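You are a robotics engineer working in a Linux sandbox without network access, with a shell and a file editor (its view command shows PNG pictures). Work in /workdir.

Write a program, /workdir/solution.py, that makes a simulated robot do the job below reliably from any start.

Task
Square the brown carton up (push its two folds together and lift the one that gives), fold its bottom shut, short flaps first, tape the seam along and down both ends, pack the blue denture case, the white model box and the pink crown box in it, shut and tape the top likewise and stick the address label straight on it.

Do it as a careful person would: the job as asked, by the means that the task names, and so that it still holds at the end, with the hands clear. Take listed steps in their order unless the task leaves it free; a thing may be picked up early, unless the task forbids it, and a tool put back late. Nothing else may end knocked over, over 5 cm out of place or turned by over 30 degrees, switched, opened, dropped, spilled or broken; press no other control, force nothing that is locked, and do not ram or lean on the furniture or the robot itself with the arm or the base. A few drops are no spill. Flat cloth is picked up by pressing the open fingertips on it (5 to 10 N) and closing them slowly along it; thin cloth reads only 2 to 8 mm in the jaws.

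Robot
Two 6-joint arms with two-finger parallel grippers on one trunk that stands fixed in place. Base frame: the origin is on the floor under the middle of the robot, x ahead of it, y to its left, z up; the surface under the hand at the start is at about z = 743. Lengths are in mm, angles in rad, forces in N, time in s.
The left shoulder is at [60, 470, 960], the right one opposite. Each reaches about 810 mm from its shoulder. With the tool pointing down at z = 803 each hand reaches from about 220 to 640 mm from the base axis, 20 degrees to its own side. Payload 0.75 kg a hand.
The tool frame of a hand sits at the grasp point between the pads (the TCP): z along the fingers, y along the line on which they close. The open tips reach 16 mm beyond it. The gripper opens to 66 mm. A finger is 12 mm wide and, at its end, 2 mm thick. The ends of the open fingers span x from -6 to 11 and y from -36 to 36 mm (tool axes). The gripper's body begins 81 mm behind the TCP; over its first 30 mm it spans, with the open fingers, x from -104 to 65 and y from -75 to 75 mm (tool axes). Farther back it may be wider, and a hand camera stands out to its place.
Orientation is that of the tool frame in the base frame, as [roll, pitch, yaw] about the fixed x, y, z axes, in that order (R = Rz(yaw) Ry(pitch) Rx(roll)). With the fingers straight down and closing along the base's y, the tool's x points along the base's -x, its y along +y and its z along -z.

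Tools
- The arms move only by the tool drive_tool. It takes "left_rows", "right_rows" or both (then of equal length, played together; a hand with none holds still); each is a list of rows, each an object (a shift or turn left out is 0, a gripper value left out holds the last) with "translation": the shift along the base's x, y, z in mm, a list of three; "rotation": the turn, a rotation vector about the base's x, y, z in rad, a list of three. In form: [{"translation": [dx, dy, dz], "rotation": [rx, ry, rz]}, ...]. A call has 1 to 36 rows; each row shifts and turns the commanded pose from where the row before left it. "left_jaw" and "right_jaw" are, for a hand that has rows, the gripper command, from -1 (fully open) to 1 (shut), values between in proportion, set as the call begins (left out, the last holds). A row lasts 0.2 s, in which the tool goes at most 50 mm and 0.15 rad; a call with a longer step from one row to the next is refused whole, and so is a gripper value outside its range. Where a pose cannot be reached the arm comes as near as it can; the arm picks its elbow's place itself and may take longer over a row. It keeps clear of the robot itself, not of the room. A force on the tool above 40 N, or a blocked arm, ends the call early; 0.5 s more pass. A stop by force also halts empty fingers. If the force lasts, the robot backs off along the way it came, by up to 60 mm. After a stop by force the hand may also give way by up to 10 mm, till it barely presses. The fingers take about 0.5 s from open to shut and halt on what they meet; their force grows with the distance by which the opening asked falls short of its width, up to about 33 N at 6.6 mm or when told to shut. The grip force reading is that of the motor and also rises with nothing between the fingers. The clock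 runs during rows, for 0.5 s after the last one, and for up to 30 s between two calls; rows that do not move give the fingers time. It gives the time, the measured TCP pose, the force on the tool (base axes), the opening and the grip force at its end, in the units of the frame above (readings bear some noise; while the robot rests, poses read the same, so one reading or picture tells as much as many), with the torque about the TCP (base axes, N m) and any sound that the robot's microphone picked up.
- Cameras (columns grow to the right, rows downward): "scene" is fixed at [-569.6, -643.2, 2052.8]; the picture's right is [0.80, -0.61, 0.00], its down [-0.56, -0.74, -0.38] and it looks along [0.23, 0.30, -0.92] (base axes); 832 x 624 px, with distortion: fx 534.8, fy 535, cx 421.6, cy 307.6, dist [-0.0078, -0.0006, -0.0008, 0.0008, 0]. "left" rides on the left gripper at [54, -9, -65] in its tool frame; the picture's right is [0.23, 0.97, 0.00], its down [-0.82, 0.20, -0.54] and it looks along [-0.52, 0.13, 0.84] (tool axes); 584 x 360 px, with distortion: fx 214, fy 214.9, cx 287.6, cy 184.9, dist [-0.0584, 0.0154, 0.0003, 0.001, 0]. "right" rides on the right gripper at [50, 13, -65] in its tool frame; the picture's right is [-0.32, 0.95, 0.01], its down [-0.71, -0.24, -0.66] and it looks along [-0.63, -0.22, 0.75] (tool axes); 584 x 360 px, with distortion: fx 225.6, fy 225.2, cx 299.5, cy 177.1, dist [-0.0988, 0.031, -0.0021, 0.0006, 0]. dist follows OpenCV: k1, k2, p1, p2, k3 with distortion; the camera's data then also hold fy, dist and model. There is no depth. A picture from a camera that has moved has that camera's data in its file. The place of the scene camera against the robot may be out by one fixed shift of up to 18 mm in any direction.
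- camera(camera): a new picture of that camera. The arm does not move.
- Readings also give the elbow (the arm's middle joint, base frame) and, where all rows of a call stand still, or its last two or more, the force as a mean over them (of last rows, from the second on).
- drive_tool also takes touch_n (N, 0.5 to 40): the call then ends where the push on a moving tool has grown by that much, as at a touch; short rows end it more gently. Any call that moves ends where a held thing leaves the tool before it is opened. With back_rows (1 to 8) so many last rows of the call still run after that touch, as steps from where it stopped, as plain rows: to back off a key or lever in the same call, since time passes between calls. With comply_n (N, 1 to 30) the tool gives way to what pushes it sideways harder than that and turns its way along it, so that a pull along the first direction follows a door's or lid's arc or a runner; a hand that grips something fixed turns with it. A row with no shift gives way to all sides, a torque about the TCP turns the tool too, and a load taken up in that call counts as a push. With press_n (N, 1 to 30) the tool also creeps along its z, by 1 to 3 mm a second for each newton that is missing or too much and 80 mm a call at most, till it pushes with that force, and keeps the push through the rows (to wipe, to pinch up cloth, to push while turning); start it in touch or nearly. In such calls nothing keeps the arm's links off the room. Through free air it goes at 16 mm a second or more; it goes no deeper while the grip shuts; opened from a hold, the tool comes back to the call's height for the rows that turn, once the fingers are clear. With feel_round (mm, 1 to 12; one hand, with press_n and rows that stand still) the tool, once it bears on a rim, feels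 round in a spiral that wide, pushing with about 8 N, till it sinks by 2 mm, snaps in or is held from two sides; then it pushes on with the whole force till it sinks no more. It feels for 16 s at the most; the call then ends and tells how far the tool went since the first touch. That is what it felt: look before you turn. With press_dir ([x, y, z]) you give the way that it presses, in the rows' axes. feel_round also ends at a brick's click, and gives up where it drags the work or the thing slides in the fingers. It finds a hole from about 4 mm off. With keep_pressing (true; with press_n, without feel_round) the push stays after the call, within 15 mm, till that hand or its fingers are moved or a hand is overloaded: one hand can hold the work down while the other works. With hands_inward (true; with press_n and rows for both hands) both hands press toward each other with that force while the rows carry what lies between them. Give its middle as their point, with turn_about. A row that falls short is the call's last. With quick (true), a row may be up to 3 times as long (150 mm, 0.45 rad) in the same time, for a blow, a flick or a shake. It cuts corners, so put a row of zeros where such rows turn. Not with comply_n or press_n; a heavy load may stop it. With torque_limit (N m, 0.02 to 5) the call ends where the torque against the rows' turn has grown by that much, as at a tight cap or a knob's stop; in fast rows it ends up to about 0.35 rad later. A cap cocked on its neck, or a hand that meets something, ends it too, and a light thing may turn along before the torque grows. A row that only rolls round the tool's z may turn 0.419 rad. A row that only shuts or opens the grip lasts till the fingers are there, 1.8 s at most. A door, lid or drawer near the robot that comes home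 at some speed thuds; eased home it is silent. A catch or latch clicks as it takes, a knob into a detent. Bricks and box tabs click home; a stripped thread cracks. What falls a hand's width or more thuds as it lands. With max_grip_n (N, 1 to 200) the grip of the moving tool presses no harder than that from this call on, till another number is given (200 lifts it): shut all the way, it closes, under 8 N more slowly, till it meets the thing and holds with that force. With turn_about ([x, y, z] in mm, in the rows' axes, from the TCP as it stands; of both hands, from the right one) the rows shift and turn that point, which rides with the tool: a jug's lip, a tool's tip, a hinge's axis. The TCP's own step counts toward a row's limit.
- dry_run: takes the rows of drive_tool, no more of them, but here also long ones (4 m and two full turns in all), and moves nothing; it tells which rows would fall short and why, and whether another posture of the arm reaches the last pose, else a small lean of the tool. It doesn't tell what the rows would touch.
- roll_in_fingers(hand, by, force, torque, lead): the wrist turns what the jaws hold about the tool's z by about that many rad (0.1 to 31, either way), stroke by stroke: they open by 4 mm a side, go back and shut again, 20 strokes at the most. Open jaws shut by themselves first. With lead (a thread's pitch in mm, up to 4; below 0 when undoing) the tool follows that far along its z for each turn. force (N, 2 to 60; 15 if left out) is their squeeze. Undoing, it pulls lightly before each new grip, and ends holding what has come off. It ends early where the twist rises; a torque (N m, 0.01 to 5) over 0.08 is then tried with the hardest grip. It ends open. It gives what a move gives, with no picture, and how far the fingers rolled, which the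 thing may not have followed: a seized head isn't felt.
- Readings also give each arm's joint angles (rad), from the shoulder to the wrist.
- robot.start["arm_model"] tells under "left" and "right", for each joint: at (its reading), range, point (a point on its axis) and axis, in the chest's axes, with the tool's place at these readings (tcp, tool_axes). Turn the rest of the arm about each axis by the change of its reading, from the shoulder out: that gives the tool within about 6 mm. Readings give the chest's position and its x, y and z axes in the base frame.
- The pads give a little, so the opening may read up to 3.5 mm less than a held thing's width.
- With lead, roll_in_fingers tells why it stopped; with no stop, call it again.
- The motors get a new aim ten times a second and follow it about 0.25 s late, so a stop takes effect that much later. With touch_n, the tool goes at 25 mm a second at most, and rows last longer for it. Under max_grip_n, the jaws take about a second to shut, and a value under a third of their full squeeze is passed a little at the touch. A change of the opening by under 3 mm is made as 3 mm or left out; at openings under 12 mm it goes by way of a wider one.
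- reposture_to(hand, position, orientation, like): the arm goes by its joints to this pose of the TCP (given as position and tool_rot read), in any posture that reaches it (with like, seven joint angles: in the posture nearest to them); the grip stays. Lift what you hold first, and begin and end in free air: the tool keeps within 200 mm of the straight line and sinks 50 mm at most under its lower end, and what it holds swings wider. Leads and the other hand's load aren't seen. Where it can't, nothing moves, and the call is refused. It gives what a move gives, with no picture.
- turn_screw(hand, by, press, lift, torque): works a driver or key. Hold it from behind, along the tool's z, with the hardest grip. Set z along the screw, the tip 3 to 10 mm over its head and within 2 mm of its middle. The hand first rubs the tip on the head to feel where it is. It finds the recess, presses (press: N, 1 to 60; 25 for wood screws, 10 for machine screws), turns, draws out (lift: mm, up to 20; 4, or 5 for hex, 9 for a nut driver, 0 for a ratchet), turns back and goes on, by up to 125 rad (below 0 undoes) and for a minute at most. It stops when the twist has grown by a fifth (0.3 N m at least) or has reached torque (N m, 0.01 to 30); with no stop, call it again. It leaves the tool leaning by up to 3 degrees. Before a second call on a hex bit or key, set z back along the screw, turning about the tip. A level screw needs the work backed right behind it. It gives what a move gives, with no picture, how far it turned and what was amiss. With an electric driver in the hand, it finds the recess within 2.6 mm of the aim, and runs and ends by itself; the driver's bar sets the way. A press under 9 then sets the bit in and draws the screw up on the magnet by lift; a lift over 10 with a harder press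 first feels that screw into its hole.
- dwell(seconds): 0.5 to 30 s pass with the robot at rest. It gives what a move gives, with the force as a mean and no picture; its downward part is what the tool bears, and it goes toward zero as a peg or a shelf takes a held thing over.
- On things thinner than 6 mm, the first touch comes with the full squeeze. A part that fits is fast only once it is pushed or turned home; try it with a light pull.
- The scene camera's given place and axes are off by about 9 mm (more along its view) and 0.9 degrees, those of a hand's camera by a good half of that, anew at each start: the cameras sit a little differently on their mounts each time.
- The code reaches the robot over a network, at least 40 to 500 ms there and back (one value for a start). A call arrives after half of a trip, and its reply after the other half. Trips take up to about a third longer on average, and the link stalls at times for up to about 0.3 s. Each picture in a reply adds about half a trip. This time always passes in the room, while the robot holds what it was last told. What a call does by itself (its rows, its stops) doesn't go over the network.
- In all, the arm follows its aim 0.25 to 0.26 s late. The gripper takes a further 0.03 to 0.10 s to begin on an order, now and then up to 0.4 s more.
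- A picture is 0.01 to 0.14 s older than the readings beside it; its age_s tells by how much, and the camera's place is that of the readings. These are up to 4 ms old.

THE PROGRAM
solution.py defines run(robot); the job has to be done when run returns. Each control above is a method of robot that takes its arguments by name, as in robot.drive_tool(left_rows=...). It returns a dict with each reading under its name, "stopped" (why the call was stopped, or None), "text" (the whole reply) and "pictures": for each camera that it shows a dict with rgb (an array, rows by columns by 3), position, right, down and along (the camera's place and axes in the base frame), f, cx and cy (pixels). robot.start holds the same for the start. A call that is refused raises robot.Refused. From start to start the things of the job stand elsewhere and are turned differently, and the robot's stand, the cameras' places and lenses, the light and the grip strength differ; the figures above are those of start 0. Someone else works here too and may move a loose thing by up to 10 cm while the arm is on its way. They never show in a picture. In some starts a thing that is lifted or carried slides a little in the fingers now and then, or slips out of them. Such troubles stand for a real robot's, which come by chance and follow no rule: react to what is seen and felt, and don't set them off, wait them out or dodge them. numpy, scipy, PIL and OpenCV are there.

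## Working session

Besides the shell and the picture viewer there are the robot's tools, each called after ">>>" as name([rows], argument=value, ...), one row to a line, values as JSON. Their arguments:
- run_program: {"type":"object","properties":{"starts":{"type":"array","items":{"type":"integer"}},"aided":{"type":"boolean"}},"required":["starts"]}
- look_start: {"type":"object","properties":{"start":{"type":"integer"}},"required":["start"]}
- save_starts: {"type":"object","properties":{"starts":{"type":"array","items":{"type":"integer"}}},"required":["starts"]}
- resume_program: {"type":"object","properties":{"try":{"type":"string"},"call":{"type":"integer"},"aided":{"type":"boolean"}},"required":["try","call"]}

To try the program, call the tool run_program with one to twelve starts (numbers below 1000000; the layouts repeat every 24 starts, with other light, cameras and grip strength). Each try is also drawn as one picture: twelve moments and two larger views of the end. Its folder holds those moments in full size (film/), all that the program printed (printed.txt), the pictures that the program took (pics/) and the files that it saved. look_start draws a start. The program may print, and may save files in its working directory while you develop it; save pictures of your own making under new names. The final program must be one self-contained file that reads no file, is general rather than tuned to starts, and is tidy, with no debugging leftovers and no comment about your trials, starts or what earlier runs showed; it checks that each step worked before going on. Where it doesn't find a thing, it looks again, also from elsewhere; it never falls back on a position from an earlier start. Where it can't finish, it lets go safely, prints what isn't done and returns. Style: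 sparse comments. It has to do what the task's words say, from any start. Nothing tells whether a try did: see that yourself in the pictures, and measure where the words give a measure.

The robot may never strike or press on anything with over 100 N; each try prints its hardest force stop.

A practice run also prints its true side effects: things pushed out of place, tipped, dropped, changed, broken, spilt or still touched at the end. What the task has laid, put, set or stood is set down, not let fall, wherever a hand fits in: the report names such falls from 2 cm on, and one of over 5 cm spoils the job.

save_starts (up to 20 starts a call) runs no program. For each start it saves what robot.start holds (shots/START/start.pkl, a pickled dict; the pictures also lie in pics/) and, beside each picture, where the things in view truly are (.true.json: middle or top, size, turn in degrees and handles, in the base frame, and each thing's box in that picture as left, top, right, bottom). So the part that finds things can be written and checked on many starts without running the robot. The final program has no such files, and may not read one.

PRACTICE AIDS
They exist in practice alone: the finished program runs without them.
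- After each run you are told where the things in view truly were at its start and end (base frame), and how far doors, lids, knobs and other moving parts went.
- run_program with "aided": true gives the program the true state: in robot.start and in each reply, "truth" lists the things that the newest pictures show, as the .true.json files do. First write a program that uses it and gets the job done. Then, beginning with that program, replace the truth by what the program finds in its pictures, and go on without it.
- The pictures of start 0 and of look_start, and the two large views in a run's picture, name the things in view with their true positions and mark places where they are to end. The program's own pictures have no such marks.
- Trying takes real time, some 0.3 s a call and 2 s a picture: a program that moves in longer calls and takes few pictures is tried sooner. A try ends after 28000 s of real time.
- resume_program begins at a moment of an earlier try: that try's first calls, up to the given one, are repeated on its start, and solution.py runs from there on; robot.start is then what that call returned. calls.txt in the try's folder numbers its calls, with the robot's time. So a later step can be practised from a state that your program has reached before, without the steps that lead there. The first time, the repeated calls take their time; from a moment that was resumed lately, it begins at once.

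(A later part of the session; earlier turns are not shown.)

```bash
cd /workdir && cat src/j_tape.py
```

```text
# ---------------------------------------------------------------- taping

def gun_arc(gun, angle, tilt, slip=-3, sunk=-4):
    """The hand that holds the lying gun up by its handle while its nose stays on the table."""
    drawn = np.clip(norm((gun.p - SHOULDER * (1, -1, 1))[:2]) - 560, 0, 140) * min(angle / 36, 1)
    return gun @ Pose(vec(10 - drawn, 36, -28) + ry(angle) @ vec(slip - 246, 0, 28 + sunk), pointing(tilt)).ahead(-13)


def gun_pose(rim, x, z, nose):
    """The gun with its roller at x and z in the plane of the seam, its nose swung from down toward the right end."""
    return rim @ Pose((x, 0, z), ry(90 - nose) @ rx(-90))


def tent_pose(rim, z):
    tilt = np.interp(norm((rim @ (-72, 0, 0) - SHOULDER)[:2]), (630, 720), (36, 54))
    return rim @ tip_at((-72, 0, z + 2), inward(-1, tilt), 8)


def rest_pose(rim, z=0):
    return rim @ tip_at((-15, -57, z + 2), inward(-1, 55, 55), 8)


SHOWN = 60, 85, -20
DRIFT = 5  # pressing on an end wall swings the gun sideways in the fingers
ASIDE = 0, 10, -10, 19, -19
RUNNING = 'rip, rip'
STROKES = {-1: ((-120, -44, -2), (-138, 20, -25), (30, 10, -30), SHOWN),
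           1: ((22, 10, -30), SHOWN, (128, 10, -86), (114, -26, -88), (225, -20, -74))}


class Taping(Bench):
    def taping_ways(self, rim, x=HeldGun.x, stops=STROKES[-1] + STROKES[1][2:]):
        grip = HeldGun.grip(x)
        return [{self.left: [tent_pose(rim, 60), tent_pose(rim, 0)], self.right: [gun_pose(rim, *stop) @ grip for stop in stops]},
                {self.left: [rest_pose(rim, 60), rest_pose(rim)]}]

    def carry_gun(self, play=0):
        grips = [self.held.grip(changed(self.held.x, 3, self.held.x[3] + d)) for d in {-play, 0, play}]
        self.right.load = np.vstack([carried(grip.inv(), self.held.bulk) for grip in grips])

    def take_gun(self):
        """Stands the gun on its nose and lifts it by the end of its handle."""
        right, gun = self.right, self.gun
        self.held = HeldGun(right)
        if gun.name not in self.things:
            self.search(gun)

        def plan(tilts):
            place, roll = gun.level(gun.x), Pose(R=rz(180 * (gun.x[4] > 90)))
            arc = [gun_arc(place, a, np.interp(a, (0, 40, 90), tilts)) @ roll for a in range(0, 91, 10)]
            return [arc[0].raised(110), arc[0].raised(45)] + arc + [arc[-1].raised(60)]

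        tilts, _ = choose(((5, 15, 49), (5, 10, 25), (0, 0, 0), (-5, -15, -35), (25, 35, 55)), lambda t: right.plan(plan(t))[0], 0)
        self.reach({right: plan(tilts)}, 46)
        for above in (45, 26):
            self.move({right: plan(tilts)[2].raised(above)})
            self.confirm(gun, right)
        way = plan(tilts)
        for pose in (way[2].raised(26), way[2]):
            self.move({right: pose}, 10)
            self.settle(right)
        self.jaws({right: 0}, 4, max_grip_n=200)
        if not 15 < right.width < 30:
            self.jaws({right: 50})
            raise Failed('the fingers have missed the tape gun')
        del self.things[gun.name]
        right.least_width, gun.tumbled = 15, True
        for right.weight, part in ((3, way[3:7]), (0, way[7:-1]), (4.5, way[-1:])):
            self.move({right: part}, 18, hold=1)
        self.carry_gun(12 + abs(49 - tilts[-1] * cosd(gun.x[4])))
        self.station(self.left, y=350)

    def present_gun(self):
        """Holds the gun upright over the carton, or as near to it as the arm reaches. Returns the rim moved under it."""
        right, rim, grip = self.right, self.carton.rim, self.held.grip(self.held.x)
        shown = lambda place: gun_pose(place, *SHOWN) @ grip
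        place, _ = choose((rim @ Pose((d, -d, 0)) for d in range(0, 121, 15)), lambda place: right.plan([shown(place)])[0])
        if norm(shown(place).p - right.goal.p) < 260 and shown(place).angle_to(right.goal) < 0.9:
            self.guide(place, [SHOWN], step=25)
        else:
            self.go(right, right.plan([shown(place)] + self.taping_ways(rim)[0][right])[1][0])
        return place

    def swing_gun(self, least, most):
        """Tilts the hand until the gun's weight has swung it into that range against the friction of the fingers."""
        right, friction, way, inset = self.right, 17, 0, min((most - least) / 2, 6)
        self.measure_gun()
        for _ in range(6):
            if least <= self.held.x[3] <= most:
                break
            short = np.clip(self.held.x[3], least + inset, most - inset) - self.held.x[3]
            friction, way = friction + np.clip(short * way, -4, 8), np.sign(short)
            pivot = Pose(right.goal.ahead(-120 if way > 0 else -HAND).p, self.carton.rim.R)
            tilted = pivot @ Pose(R=rx(short + friction * way)) @ pivot.inv() @ right.goal
            self.move({right: tilted.raised(30 * (way < 0))}, spin=0.06, hold=3)
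            self.measure_gun()

    def swing_range(self, end):
        """The arm reaches further with more swing, but the fingers hold the gun more firmly with less."""
        reach = lambda swing: self.right.plan(
            self.taping_ways(self.carton.rim, changed(HeldGun.x, 3, swing), STROKES[end])[0][self.right])[0]
        least, _ = choose(range(119 - 7 * end, 147, 2), reach, 5)
        trace('range', end, least, round(_))
        return least, max(least + 7, 138)

    def lay_gun(self):
        """Sets the gun down on its nose, too slanted to stand, and lowers its handle."""
        right, place, (slip, _, sunk, swing) = self.right, self.gun.pose(self.gun_home), self.held.x[:4]

        def lowering(steeper, last):
            tilts = last, swing + steeper - 62, swing + steeper - 70
            arc = [gun_arc(place, a, np.interp(a, (0, 60, 70), tilts), slip, sunk) for a in range(70, -1, -5)]
            return [Pose(arc[0].p + place.R @ vec(-60, 0, 65), place.R @ pointing(swing - 86)), arc[0].raised(55)] + arc

        def suits(way):
            margin, track = right.plan(way[1:], self.around(), 46)
            return min(margin, 100 * (1.9 - abs(track[0][3])), right.plan(way[:1])[0] + 5)

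        right.load = NO_LOAD
        way, margin = choose((lowering(steeper, last) for steeper in (0, 8, 16) for last in (40, 50, 30, 58, 20, 10, 0)), suits, 15)
        trace('lay', round(margin), [round(deg(np.arccos(-p.R[2, 2]))) for p in (way[0], way[2], way[-1])])
        self.carry_gun(12)
        self.go(right, min(right.ik(way[0]), key=lambda q: abs(q[3])))
        self.carry_gun()
        self.reach({right: way[1:]})
        self.settle(right, within=3)
        for right.weight, part, step in ((3, way[2:3], 8), (1, way[3:7], 14), (1, way[7:], 18)):
            if norm(right.lag) > 22:
                raise Failed('the tape gun does not lie down')
            self.move({right: part}, step, hold=1)
        right.unload()
        self.jaws({right: 46})
        self.lift(50, right)
        self.put(self.gun, self.gun_home)
        self.gun.tumbled = False

    def measure_gun(self):
        """Shows the gun to the left hand's camera."""
        place, views = self.present_gun(), []
        for attempt in range(3):
            views += self.look(place @ (40, 0, 135), [self.left], 370, attempt, (24, 16, 34))
            if attempt:
                x, share = self.held.find(views)
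                trace('held', x.round(), round(share, 2), true_grip(self))
                if share > SURE:
                    self.held.x = x
                    self.carry_gun()
                    self.present_gun()
                    return
        raise Failed('the tape gun is not to be seen in the hand')

    def guide(self, rim, stops, push=(0, 0), step=8, pry=None, hold=0):
        """Takes the roller through the stops. Returns what was heard."""
        if pry is not None:
            self.held.x[4] = pry
        grip, self.heard = self.held.grip(self.held.x), ''
        way = filled([self.right.goal @ grip.inv()] + [gun_pose(rim, *stop) for stop in stops], 500, 0.08)
        self.move({self.right: [gun @ grip for gun in way[1:]]}, step, hold=hold,
                  pushes={self.right: rim.R @ vec(push[0], 0, push[1])})
        return self.heard

    def stroke(self, rim, start, *stops):
        """Rolls along the top, and again to either side until tape is heard to come off all the way. Returns that line."""
        right, taken = self.right, None
        for y, force in zip(ASIDE, (8, 9, 10, 12, 12)):
            line = rim @ Pose(EY * y)
            self.guide(line, [changed(start, 1, 26)], step=14)
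            self.settle(right, within=2)
            heard = self.guide(line, [start], (0, -force), 6, hold=4)
            if right.lag[2] > 8 and start[0] < 0:  # the roller has gone over the edge
                rim = rim @ Pose(8 * EX)
            elif 'rip' in heard:
                taken = line
                if self.guide(line, stops, (1, -force - 1), 6).endswith(RUNNING):
                    break
            trace('stroke again')
            self.move({right: right.goal.raised(25)}, 10, pushes={right: NONE})
        return taken

    def climb(self, rim):
        """Rolls up the left end in the same way, and lifts the roller over the edge. Returns the line that it kept to."""
        for y in ASIDE:
            line = rim @ Pose(EY * y)
            self.guide(line, [(-132, -43, -6)], pry=min(self.held.x[4], 1))
            self.settle(self.right, within=2)
            if 'rip' in self.guide(line, [(-114, -43, -5)], (5, 0), 6, 9.5, 4):
                line = line @ Pose(EY * DRIFT * 1.6)
                if self.guide(line, [(-114, -5, -14)], (5, 0), 5, 11, 1).endswith(RUNNING):
                    break
            trace('climb again')
        else:
            line = rim
        self.guide(line, [(-124, 0, -16), (-114, 24, -16)], step=12, pry=1)
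        return line

    def hold_flaps(self):
        left, rim = self.left, self.carton.rim
        self.reach({left: [tent_pose(rim, 75).ahead(-30), tent_pose(rim, 0)]}, OPEN)
        self.move({left: tent_pose(rim, 55)})
        self.settle(left)
        self.move({left: tent_pose(rim, 18)}, 6, pushes={left: -8 * UP})
        self.move({left: tent_pose(rim, 0)}, 6, pushes={left: -14 * UP}, gaps={left: 36}, hold=2)

    def hold_edge(self):
        left, rim = self.left, self.carton.rim
        self.reach({left: [rest_pose(rim, 30).ahead(-40), rest_pose(rim)]}, 14)
        self.move({left: rest_pose(rim, 16)})
        self.settle(left, within=2)
        self.move({left: rest_pose(rim)}, 5, pushes={left: -14 * UP}, hold=1)

    def let_go(self):
        self.move({self.left: [self.left.goal.raised(25), self.left.goal.raised(50).ahead(-50)]}, 12, pushes={self.left: NONE})

    def tape_right(self):
        """Tapes from the middle of the seam over the right end and down."""
        rim = self.carton.rim
        beside = lambda x, z: [(x, z, max(self.floor + 58 - rim.p[2] - z, 0) / 4.1 - 82)]  # keeps the hand above low things
        self.hold_flaps()
        if line := self.stroke(rim, (22, 12, -30), (50, 12, -18), (114, 12, -18)):
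            self.guide(line, [(132, 16, -35), (132, 6, -82)], step=14, pry=-3)
            line = line @ Pose(-EY * DRIFT)
            for z in (-24, -42, -60):
                self.guide(line, beside(128, z))
                self.settle(self.right, within=2)
                self.guide(line, beside(114, z), (-5, 0), 6, -6, 3)
                trace('wall', z, round(self.right.lag @ rim.R[:, 0]), self.heard)
                if self.right.lag @ rim.R[:, 0] < 3 or z == -60:
                    break
                self.guide(line, beside(128, z), pry=-3)
            self.guide(line, beside(114, max(z - 34, -76, self.floor + 38 - rim.p[2])), (-6, 0), 4, hold=1)
            self.guide(rim, [(150, -45, -76), (225, -35, -68), (215, 70, -30)], step=14)
        self.let_go()

    def tape_left(self):
        """Tapes up the left end and along the seam."""
        rim = self.carton.rim
        self.hold_edge()
        self.guide(rim, [(-100, 50, -28), (-138, 20, -25), (-138, -10, -15)], step=25)
        self.stroke(self.climb(rim @ Pose(EY * DRIFT)), (-83, 12, -16), (56, 12, -16))
        self.guide(rim, [(60, 60, -30), (180, 70, -30)], step=20)
        self.let_go()

    def bare_spots(self):
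        """The places along the seam and down the ends, from the middle, that show no tape."""
        self.carton.taped = True
        self.put(self.carton, changed(self.carton.x, range(5, 9), 90))
        views, rim = self.locate_carton(), self.carton.rim
        for arm in self.free_arms():
            views += self.look(rim @ (-104 * arm.side, 0, -10), [arm], 290, 2, (40, 48, 32))
        along = np.array([s for s in range(-144, 145, 4) if not 96 < abs(s) < 112])
        down = np.maximum(abs(along) - 104, 0)
        path = np.column_stack([np.clip(along, -104, 104), 0 * along, -down])
        normals = np.where(down[:, None] > 0, np.sign(along)[:, None] * EX, UP) @ rim.R.T
        votes = 0
        for view in views:
            tone, seen = view.pick(view.tone, rim @ (path + vec(-12, -6, 6, 12, -44, -36, 36, 44)[:, None, None] * EY))
            warmth, facing = tone[..., 1:].sum(-1), (unit(view.pose.p - rim @ path) * normals).sum(1)
            votes += seen.all(0) * np.maximum(facing, 0) ** 2 * (warmth[:4].mean(0) - warmth[4:].mean(0) - 0.2)
        self.carton.taped = (votes[abs(along) < 100] > 0).mean() > 0.28
        return along[votes <= 0]

    def tape_ends(self, ends):
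        if not len(self.right.load):
            self.take_gun()
        for end in ends:
            self.swing_gun(*self.swing_range(end))
            self.locate_carton()
            (self.tape_right if end > 0 else self.tape_left)()
            if not self.carton.taped:
                trace('bare', self.bare_spots())
            if not self.carton.taped:
                raise Failed('the tape does not take')

    def put_gun_away(self):
        for step in 3 * [lambda: self.swing_gun(130, 158), self.lay_gun]:
            if len(self.right.load):
                self.attempt(step)

    def tape(self):
        ends = [1, -1]
        for attempt in range(7):
            if self.attempt(lambda: self.tape_ends(ends)) or attempt % 2 and len(self.right.load):
                self.put_gun_away()
            if not len(self.right.load):
                self.attempt(lambda: self.search(self.gun))
                bare = self.bare_spots()
                trace('bare', bare)
                if not (ends := [end for end in (1, -1) if (end * (bare - 30) > 0).any()]):
                    break
        else:
            raise Failed('the tape does not cover the seam')
        astray = norm(wrap(self.gun.x - self.gun_home, 360)) > 30
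        if self.gun.tumbled and astray and self.attempt(self.take_gun):
            self.put_gun_away()
```

```bash
cd /workdir && cat src/g_turn.py src/h_square.py src/i_fold.py
```

```text
# ---------------------------------------------------------------- turning and sliding the carton

def inward(end, tilt, swing=0):
    """A tool that comes from one end of the carton and, if swung, from the robot's side."""
    return pointing(tilt, 90 + end * (90 - swing))


def clamp_pose(middle, end, grip, out=0, steeper=0):
    """Both fingertips against an end wall. They bear a load only if they meet it nearly head-on."""
    y, z, roll, tilt = grip
    return middle @ tip_at((end * (105 + out), y, z), rx(roll) @ inward(end, 90 - tilt - steeper), 3)


def clamping_way(stages, end, grip):
    return ([clamp_pose(stages[0], end, grip, 22, 16).raised(60), clamp_pose(stages[0], end, grip, 13, 4)]
            + [clamp_pose(stage, end, grip) for stage in stages]
            + [clamp_pose(stages[-1], end, grip, 15, 6), clamp_pose(stages[-1], end, grip, 32, 18).raised(90)])


def turning_grips(carton):
    place = (-44, 22) if not carton.lying else (-26, 43) if carton.lower else (-12, 44)
    return [(*place, roll, 12) for roll in ((74, 66, 82, 58, 90, 48) if carton.lying and carton.lower else (45, 60, 33))]


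CLAMP = 36
YAWS = range(-94, -60, 6)


class Turning(Bench):
    def room_cost(self, placed, yaw, border, flaps=0):
        outline = placed(rim_points(104, 74 + flaps / 2) - EY * flaps / 2)
        return (((yaw + 79) / 15) ** 2 + beyond(-self.table_room(placed(rim_points(104, 74))).min(1), -border, 8)
                + beyond(-self.elbow_room(outline, 'carton').min(1), -45, 12))

    def turning_spots(self, **room):
        return self.spots(lambda placed, yaw: self.room_cost(placed, yaw, 10, **room)
                          + beyond(distance(self.left, placed(NONE)[:, 0]), 640, 60)
                          + beyond(distance(self.right, placed(NONE)[:, 0]), 490, 35), YAWS)

    def work_spots(self):
        """Spots around the one at which the two arms have the most play for folding and taping."""
        return self.spots(lambda placed, yaw: self.room_cost(placed, yaw, 24) + ((yaw + 84) / 5) ** 2
                          + ((distance(self.left, placed(NONE)[:, 0]) - 678) / 22) ** 2
                          + ((distance(self.right, placed(NONE)[:, 0]) - 475) / 25) ** 2, range(-95, -74, 4))

    def standing_room(self, *spots):
        outlines = np.array([spot @ rim_points(104, 74) for spot in spots])
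        return min(self.elbow_room(outlines, 'carton').min(), self.table_room(outlines).min() + 25)

    def clamping_ways(self, stages, grips):
        found = self.both(lambda e: choose((clamping_way(stages, e, grip) for grip in grips),
                                           lambda way: self.margin({self.arms[e > 0]: way}, 'carton', gap=CLAMP)))
        return {arm: way for arm, (way, _) in found.items()}, min(margin for _, margin in found.values())

    def lifting_margin(self, carton, spot):
        middle = spot.raised(carton.middle(np.zeros(5)).p[2])
        return self.clamping_ways([middle, middle.raised(55)], turning_grips(carton))[1]

    def plan_turn(self, carton, spot):
        grips = turning_grips(carton)
        near, far = HEIGHT / 2 + FLAP * (carton.flaps[NEAR] < 45), HEIGHT / 2 + FLAP * (not carton.lower)
        bulk = span((0, -74, -far - 1), (0, 74, near + 1)).corners @ rx(90 * carton.lying).T
        start = frame(carton.x) @ Pose(EX * sind(carton.x[4]) * grips[0][carton.lying])
        stages = [start.raised(carton.middle(carton.x).p[2] - self.floor)]
        for t, lift in [(0, 12), (0, 55)] + [(t, 55) for t in np.linspace(0, 1, 7)[1:]] + [(1, 12), (1, 0)]:
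            stage = start.toward(spot, t) @ Pose(R=rx(-90 * t))
            stages.append(stage.raised(lift - (bulk @ stage.R[2]).min()))
        ways, margin = self.clamping_ways(stages, grips)
        return ways, min(margin, 2 * self.standing_room(spot) - 20)

    def plan_slide(self, spot):
        top = WIDTH if self.carton.lying else self.carton.rim.p[2] - self.floor
        start = frame(self.carton.x) @ Pose(EX * sind(self.carton.x[4]) * 50 * self.carton.lying)
        stages = [start.toward(spot, t) for t in np.linspace(0, 1, 10)] + [spot]
        ways, margin = self.clamping_ways(stages, [(0, top - 21, 0, tilt) for tilt in (12, 22, 33, 48)])
        return ways, min(margin, self.standing_room(*stages) - min(self.standing_room(start) - 5, 3))

    def clamp(self, ways, gap):
        self.reach(ways, gap)
        self.move({arm: way[1] for arm, way in ways.items()})
        self.settle(*self.arms, within=2)
        self.move({arm: way[2] for arm, way in ways.items()}, 5)
        for first, last in ((2, 2), (3, 5), (6, 8), (9, 11), (12, 12)):
            squeeze = 6.5 * unit(ways[self.right][last].p - ways[self.left][last].p)
            self.move({arm: way[first:last + 1] for arm, way in ways.items()}, 6 if first == last else 15, hold=2 * (first == last),
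                      pushes=self.both(lambda e: -e * squeeze))
        self.press(self.both(lambda e: NONE))
        self.move({arm: way[13:] for arm, way in ways.items()}, 15)

    def turn_over(self, spots, later, gap):
        """Takes the carton between both hands and gives it a quarter turn away from the robot. Tells whether it turned."""
        spot, margin = choose(spots, lambda s: m - 50 if (m := later(s)) < 0 else min(m, self.plan_turn(self.carton, s)[1]))
        trace('turn to', spot.p[:2], round(spot.yaw), round(margin))
        outcomes = self.carton.turned(spot), self.carton
        self.attempt(lambda: self.clamp(self.plan_turn(self.carton, spot)[0], gap))
        self.things['carton'] += outcomes[0].blocks(outcomes[0].x)
        views = self.look(outcomes[0].middle(outcomes[0].x).p, self.arms, 370)
        self.carton, _ = choose(outcomes, lambda carton: carton.find(views, None, self.floor)[1], 0.5)
        self.locate_carton()
        return self.carton is outcomes[0]

    def slide_for(self, spots, margin, levels):
        """Slides the carton to a better spot while its margin for the next step is too small."""
        for enough in levels:
            here = margin(frame(self.carton.x))
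            if here >= enough:
                return
            spot, better = choose(spots(), lambda s: min(margin(s), 4 * self.plan_slide(s)[1]), 18)
            trace('turn to', 'slide', spot.p[:2], round(spot.yaw), round(here), round(better))
            if better < here + 3:
                return
            if self.attempt(lambda: self.clamp(self.plan_slide(spot)[0], 56)):
                self.put(self.carton, changed(self.carton.x, range(4), (*spot.p, spot.yaw)))
            self.locate_carton()


# ---------------------------------------------------------------- squaring

def fold_pose(flat, end, slope=0, slide=0, back=0, lift=0):
    """Fingertips at a fold of the lying carton whose end walls have risen to the slope."""
    if end > 0:
        return flat @ tip_at((30 + slide + back + WIDTH * cosd(slope), 0, lift + max(7.6, 3 + WIDTH * sind(slope))),
                             inward(end, 20), -2)
    tilt = np.interp(slope, (35, 50, 65, 85), (20, 25, 33, 47))
    return flat @ tip_at((slide - back - 170, 0, lift + 10 * sind(tilt) - 0.5), inward(end, tilt), -2)


RISE = ((24, 0, 13), (36, 0.12, 9), (50, 0.33, 7), (65, 0.62, 5), (85, 1, 3.5))
SKEW = 16


class Squaring(Turning):
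    def squaring_ways(self, flat, slide):
        ways = self.both(lambda e: [fold_pose(flat, e, back=7, lift=70), fold_pose(flat, e, back=7)]
                         + [fold_pose(flat, e, slope, part * slide) for slope, part, _ in RISE])
        ways[self.right] += [fold_pose(flat, 1, slope, slide) for slope in (110, 135)]
        return ways

    def squaring_margin(self, option):
        (flat, slide), ways = option, self.squaring_ways(*option)
        spring = max(norm(arm.spring(arm.ik(way[1])[0], flat.R[:, 0] * 16)) for arm, way in ways.items())
        margin = min(self.margin(ways, 'carton', 'table', gap=30) + 4, 60 - spring)
        return margin if margin < 4 else min(margin, max(self.lifting_margin(self.carton, flat @ Pose(EX * (slide - 55))) + 4, 4))

    def squaring_cost(self, placed, yaw):
        moved = norm(placed(rim_points(170, 115)) - frame(self.carton.x) @ rim_points(170, 115), axis=-1).mean(1)
        left, right = (distance(arm, placed((x, 0, 0))[:, 0]) for arm, x in zip(self.arms, (-170, 170)))
        return (moved / 60 + beyond(left, 560, 60) + beyond(right, 410, 40) + ((yaw + 85) / 25) ** 2
                + beyond(-self.table_room(placed(rim_points(185, 85) + 30 * EY)).min(1), 0, 6)
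                + beyond(-self.elbow_room(placed(rim_points(170, 115)), 'carton').min(1), -10, 8)
                + beyond(-self.elbow_room(placed(rim_points(215, 25)), 'carton').min(1), -10, 12))

    def slide_flat(self, goal):
        """Draws the flat carton over the table under the fingertips of both hands."""
        start = frame(self.carton.x)
        stages, hands = filled([start, goal], 25, 0.15), {}
        way = lambda hand: [(start @ hand).ahead(-70)] + [stage @ hand for stage in stages]
        for arm in self.arms:
            end = -arm.side
            options = (tip_at((-65 + 85 * end, 0, 10 + 2 * end), inward(end, tilt, swing), 8)
                       for tilt in (20, 30, 40) for swing in (0, 30, 60, -25))
            hands[arm] = choose(options, lambda hand: self.margin({arm: way(hand)}, 'carton', 'table', gap=60), 10)[0]
        self.reach({arm: way(hand) for arm, hand in hands.items()}, 60)
        self.move({arm: (start @ hand).raised(10) for arm, hand in hands.items()})
        self.settle(*self.arms, within=3)
        self.move({arm: start @ hand for arm, hand in hands.items()}, 4, pushes=self.both(lambda e: -5 * UP), hold=1)
        self.move({arm: [s @ hand for s in stages] for arm, hand in hands.items()}, 8, hold=2,
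                  pushes={arm: 2.5 * unit((goal @ hand).p - (start @ hand).p) - 5 * UP for arm, hand in hands.items()})
        self.press(self.both(lambda e: -3 * UP))
        self.lift(70)
        self.put(self.carton, vec(*goal.p, goal.yaw, *self.carton.x[4:]))

    def make_room(self):
        """Brings the flat carton to where both hands can push its folds. Returns how far it may slide as it rises."""
        for attempt in range(4):
            here = frame(self.carton.x)
            (_, slide), margin = choose(((here, s) for s in (120, 80, 40, 15)), self.squaring_margin, 6)
            if margin >= 6 - 3 * attempt or attempt == 3:
                break
            options = ((spot, s) for spot in self.spots(self.squaring_cost, range(-110, -40, 8), 15) for s in (100, 30))
            (goal, _), better = choose(options, self.squaring_margin, 10, 80)
            if better < margin + 3:
                break
            self.slide_flat(goal)
            self.locate_carton()
        return slide

    def unfold(self, notch):
        """Pushes the folds together, lifts the right one and bends the walls past square so that they stay."""
        left, right = self.arms
        risen = 90 - self.carton.x[4]
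        slide = self.make_room() if risen < 10 else 0
        flat = frame(self.carton.x) @ Pose(EX * WIDTH / 2 * (1 - cosd(risen)))
        along, level = flat.R[:, 0], {-1: flat.raised(2), 1: flat}
        folds = lambda *how, **more: self.both(lambda e: fold_pose(level[e], e, *how, **more))
        if risen < 10:
            self.reach(self.squaring_ways(flat, slide), 30)
            self.move(folds(back=7, lift=16))
            self.settle(left, right)
            self.move(self.both(lambda e: fold_pose(flat, e, back=7, lift=-2.6 * (e + 1))), 4,
                      pushes=self.both(lambda e: -4 * UP), hold=2)
            for end, arm in ((-1, left), (1, right)):
                level[end] = flat.raised(arm.pose.p[2] - fold_pose(flat, end).p[2] + notch * (end > 0))
            self.move(folds(back=7), 4, pushes={right: NONE})
            self.settle(right, within=0.6)
            self.move(folds(back=-1), 2, pushes={left: along - 2 * UP})
            self.press({left: 17 * along - 2 * UP, right: -15 * along}, 3)
            self.move({right: right.goal.raised(20)}, 5)
        else:
            self.reach({arm: [pose.raised(80), pose] for arm, pose in folds(risen, back=20).items()}, 30)
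            self.move(folds(risen, back=12))
            self.settle(left, right)
            self.move(folds(risen), 4)
        for slope, part, force in (stage for stage in RISE if stage[0] > risen):
            diagonal = flat.R @ vec(LENGTH + WIDTH * cosd(slope), 0, WIDTH * sind(slope))
            push = unit(diagonal) * force
            with contextlib.suppress(Failed):
                self.move(folds(slope, part * slide), 7, pushes={left: push * (1, 1, 0), right: -push})
            apart = norm(right.pose @ (-2, 0, 16) - left.pose @ (-2, 0, 16))
            if self.stopped or abs(apart - norm(diagonal)) > 9 + 6 * (slope < 30):
                trace('unfold failed', slope, round(apart - norm(diagonal), 1))
                self.move({right: folds(slide=part * slide)[right]} if slope < 40 else {}, 7, pushes=self.both(lambda e: NONE))
                self.move({arm: arm.goal.shifted(-12 * arm.side * along) for arm in self.arms}, 4, gaps=self.both(lambda e: 40))
                return self.lift(90)
        for slope, down, over in ((88, 10, 2), (100, 9, 2.5), (115, 7, 2.5), (138, 4, 4.5), (120, 3, 1.5), (106, 2, 0.5)):
            self.move({right: folds(slope, slide)[right]}, 10, hold=2 * (slope in (88, 138)),
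                      pushes={right: flat.R @ ry(-slope) @ vec(-down, 0, over)})
            if slope == 88:
                self.move({left: folds(85, slide, 15, 8)[left]}, 5, pushes={left: NONE}, gaps={left: 40})
                self.move({left: [folds(85, slide, 50, 140)[left], folds(85, slide, 230, 190)[left]]})
        self.move({right: [right.goal.ahead(-15), right.goal.ahead(-70)]}, 10, pushes={right: NONE})
        self.put(self.carton, vec(*flat @ (slide - 60, 0, 0), flat.yaw, 8, 0, 0, 0, 0))

    def square(self):
        self.locate_carton()
        for notch in (4.6, 5.8, 3.4, 7, 4.6, 2.2, 5.8, 3.4):
            self.attempt(lambda: self.unfold(notch))
            self.locate_carton()
            if self.carton.x[4] < SKEW:
                return
        raise Failed('the folds do not give')

# ---------------------------------------------------------------- folding

def short_flap_pose(rim, end, angle, off=0):
    tilt = np.interp(angle, (26, 78, 86, 100), (82, 30, 30, 46))
    point = vec(102 * end, 0, -3.5) + ry(-end * angle) @ vec(end * (2 + off), 0, 40)
    return rim @ tip_at(point, inward(end, tilt), 3 + 5 * np.clip((tilt + angle - 90) / 4, -1, 1))


def pinch_pose(rim, end, angle, up=4, back=0, inset=0):
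    """Fingers astride the foot of a long flap, the inner one on the short flap."""
    return (rim @ Pose((66 * end, (72 - inset) * end, 0), rx(end * angle)) @ tip_at(up * UP, inward(end, 47))).ahead(-back)


def long_flap_pose(rim, end, side, angle, off=0):
    """The back of a finger against a long flap."""
    point = vec(20 * end, 72 * side, 0) + rx(side * angle) @ vec(0, side * (2 + off), 55 - angle / 7)
    tilt = np.interp(norm((rim @ (EY * 72 * side) - SHOULDER * (1, -end, 1))[:2]), (680, 750), (40, 56))
    return rim @ tip_at(point + EY * side * 9 * min(1, 2.5 * cosd(angle)), inward(end, tilt, 10 * (side < 0)), 8)


def long_flap_push(rim, side, angle):
    return rim.R @ rx(side * angle) @ EY * -side


class Folding(Bench):
    def folding_ways(self, rim, sides=1):
        return [self.both(lambda e: [short_flap_pose(rim, e, 0, 35)] + [short_flap_pose(rim, e, a) for a in (0, 45, 86, 100)]),
                self.both(lambda e: [pinch_pose(rim, e, 0).raised(100)] + [pinch_pose(rim, e, a) for a in (0, 45)]),
                self.both(lambda e: [long_flap_pose(rim, e, sides * e, 20, 25).ahead(-60)]
                          + [long_flap_pose(rim, e, sides * e, a) for a in (20, 90)])]

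    def fold_short_flaps(self):
        rim = self.carton.rim
        self.reach(self.folding_ways(rim)[0], 62)
        self.move(self.both(lambda e: short_flap_pose(rim, e, 0, 10)))
        self.settle(*self.arms, within=2)
        self.move(self.both(lambda e: short_flap_pose(rim, e, 0)), 5)
        for angles, force in (((12, 24), 3), ((36, 48), 4), ((58, 68), 4.5), ((77, 86), 5), ((93, 100), 5.5)):
            self.move(self.both(lambda e: [short_flap_pose(rim, e, a) for a in angles]), 7,
                      pushes=self.both(lambda e: rim.R @ ry(-e * angles[1]) @ EX * -force * e))
        self.bear_down(9)
        self.move(self.both(lambda e: [short_flap_pose(rim, e, a, 3) for a in (80, 65)]), 10,
                  pushes=self.both(lambda e: NONE))
        self.lift(90)
        self.put(self.carton, changed(self.carton.x, [5 + LEFT, 5 + RIGHT], 48))

    def shove(self, poses, ways, force):
        """Moves soft arms against a springy flap, adding force until they arrive. Returns that force."""
        self.move(poses, 7, pushes={arm: way * force for arm, way in ways.items()})
        for _ in range(3):
            lag = np.mean([arm.lag @ way for arm, way in ways.items()])
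            if abs(lag) < 3 or self.stopped:
                break
            force = np.clip(force + 0.8 * lag / np.mean([arm.spring(arm.goal_q, way) @ way for arm, way in ways.items()]), 0, 10)
            self.press({arm: way * force for arm, way in ways.items()}, 1)
        if lag > 20 and force == 10:
            raise Failed('a long flap jams')
        return force

    def start_long_flaps(self):
        """Holds the short flaps down while the long ones are bent over them, and creases the near one."""
        left, right = self.arms
        rim = self.carton.rim
        rest = {-1: self.carton.flaps[NEAR], 1: self.carton.flaps[FAR]}
        pinch = lambda angle, *how: self.both(lambda e: pinch_pose(rim, e, max(angle, rest[e]), *how))
        self.reach(self.folding_ways(rim)[1], 30)
        self.move(pinch(0, 84, 6, 3))
        self.settle(left, right)
        self.move(pinch(0, 22, 7, 3), 12)
        self.move(pinch(0, 3, 0, 3), 8, pushes=self.both(lambda e: -4.5 * UP))
        self.bear_down(10)
        self.move(pinch(0), gaps=self.both(lambda e: 0), hold=3, max_grip_n=200)
        for angle in (24, 36, 47):
            self.move(pinch(angle), spin=0.07)
            if max(left.width, right.width) > 10:
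                self.move(pinch(0), spin=0.07)
                raise Failed('a long flap jams')
        self.move({left: pinch(22)[left]}, pushes={left: NONE})
        self.jaws({left: 20}, 2)
        self.move({left: pinch(22, 100, 10)[left]}, 20)
        self.move({left: [long_flap_pose(rim, -1, -1, 20, 30).ahead(-50).raised(15), long_flap_pose(rim, -1, -1, 20, 12)]}, gaps={left: 14})
        force = 4
        for angle in (40, 65, 88):
            force = self.shove({left: long_flap_pose(rim, -1, -1, angle)}, {left: long_flap_push(rim, -1, angle)}, force + 1)
        self.move({left: [long_flap_pose(rim, -1, -1, 50, 20).ahead(-back) for back in (0, 90)]}, 12, pushes={left: NONE})
        self.move({right: pinch(22)[right]}, pushes={right: NONE})
        self.jaws({right: 20}, 2)
        self.move({right: pinch(22, 100, 10)[right]}, 20)
        self.put(self.carton, vec(*self.carton.x[:5], 80, 80, 44, 22))

    def crease_long_flaps(self):
        rim, force = self.carton.rim, 4
        sides, _ = choose((1, -1), lambda k: self.margin(self.folding_ways(rim, k)[2], 'carton'), 12)
        rest = {-sides: self.carton.flaps[NEAR], sides: self.carton.flaps[FAR]}
        self.reach(self.folding_ways(rim, sides)[2], 14)
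        self.move(self.both(lambda e: long_flap_pose(rim, e, sides * e, rest[e], 14)))
        for part in (0.15, 0.45, 0.75, 1):
            angles = {e: a + part * (88 - a) for e, a in rest.items()}
            force = self.shove(self.both(lambda e: long_flap_pose(rim, e, sides * e, angles[e])),
                               self.both(lambda e: long_flap_push(rim, sides * e, angles[e])), force + 0.7)
        self.move(self.both(lambda e: long_flap_pose(rim, e, sides * e, 50, 20)), 12, pushes=self.both(lambda e: NONE))
        self.lift(50)
        self.put(self.carton, vec(*self.carton.x[:5], 85, 85, 44, 44))

    def fold_flaps(self):
        """Creases all four flaps, the short ones first, going by the angles at which they are seen to rest."""
        for _ in range(9):
            short, long = self.carton.flaps[:NEAR], self.carton.flaps[NEAR:]
            if long.min() > 34:
                return
            if long.max() > 28:
                self.attempt(self.crease_long_flaps)
            else:
                self.attempt(self.start_long_flaps if short.min() > 28 or long.max() > 12 else self.fold_short_flaps)
            self.locate_carton()
        raise Failed('the flaps do not fold')
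```

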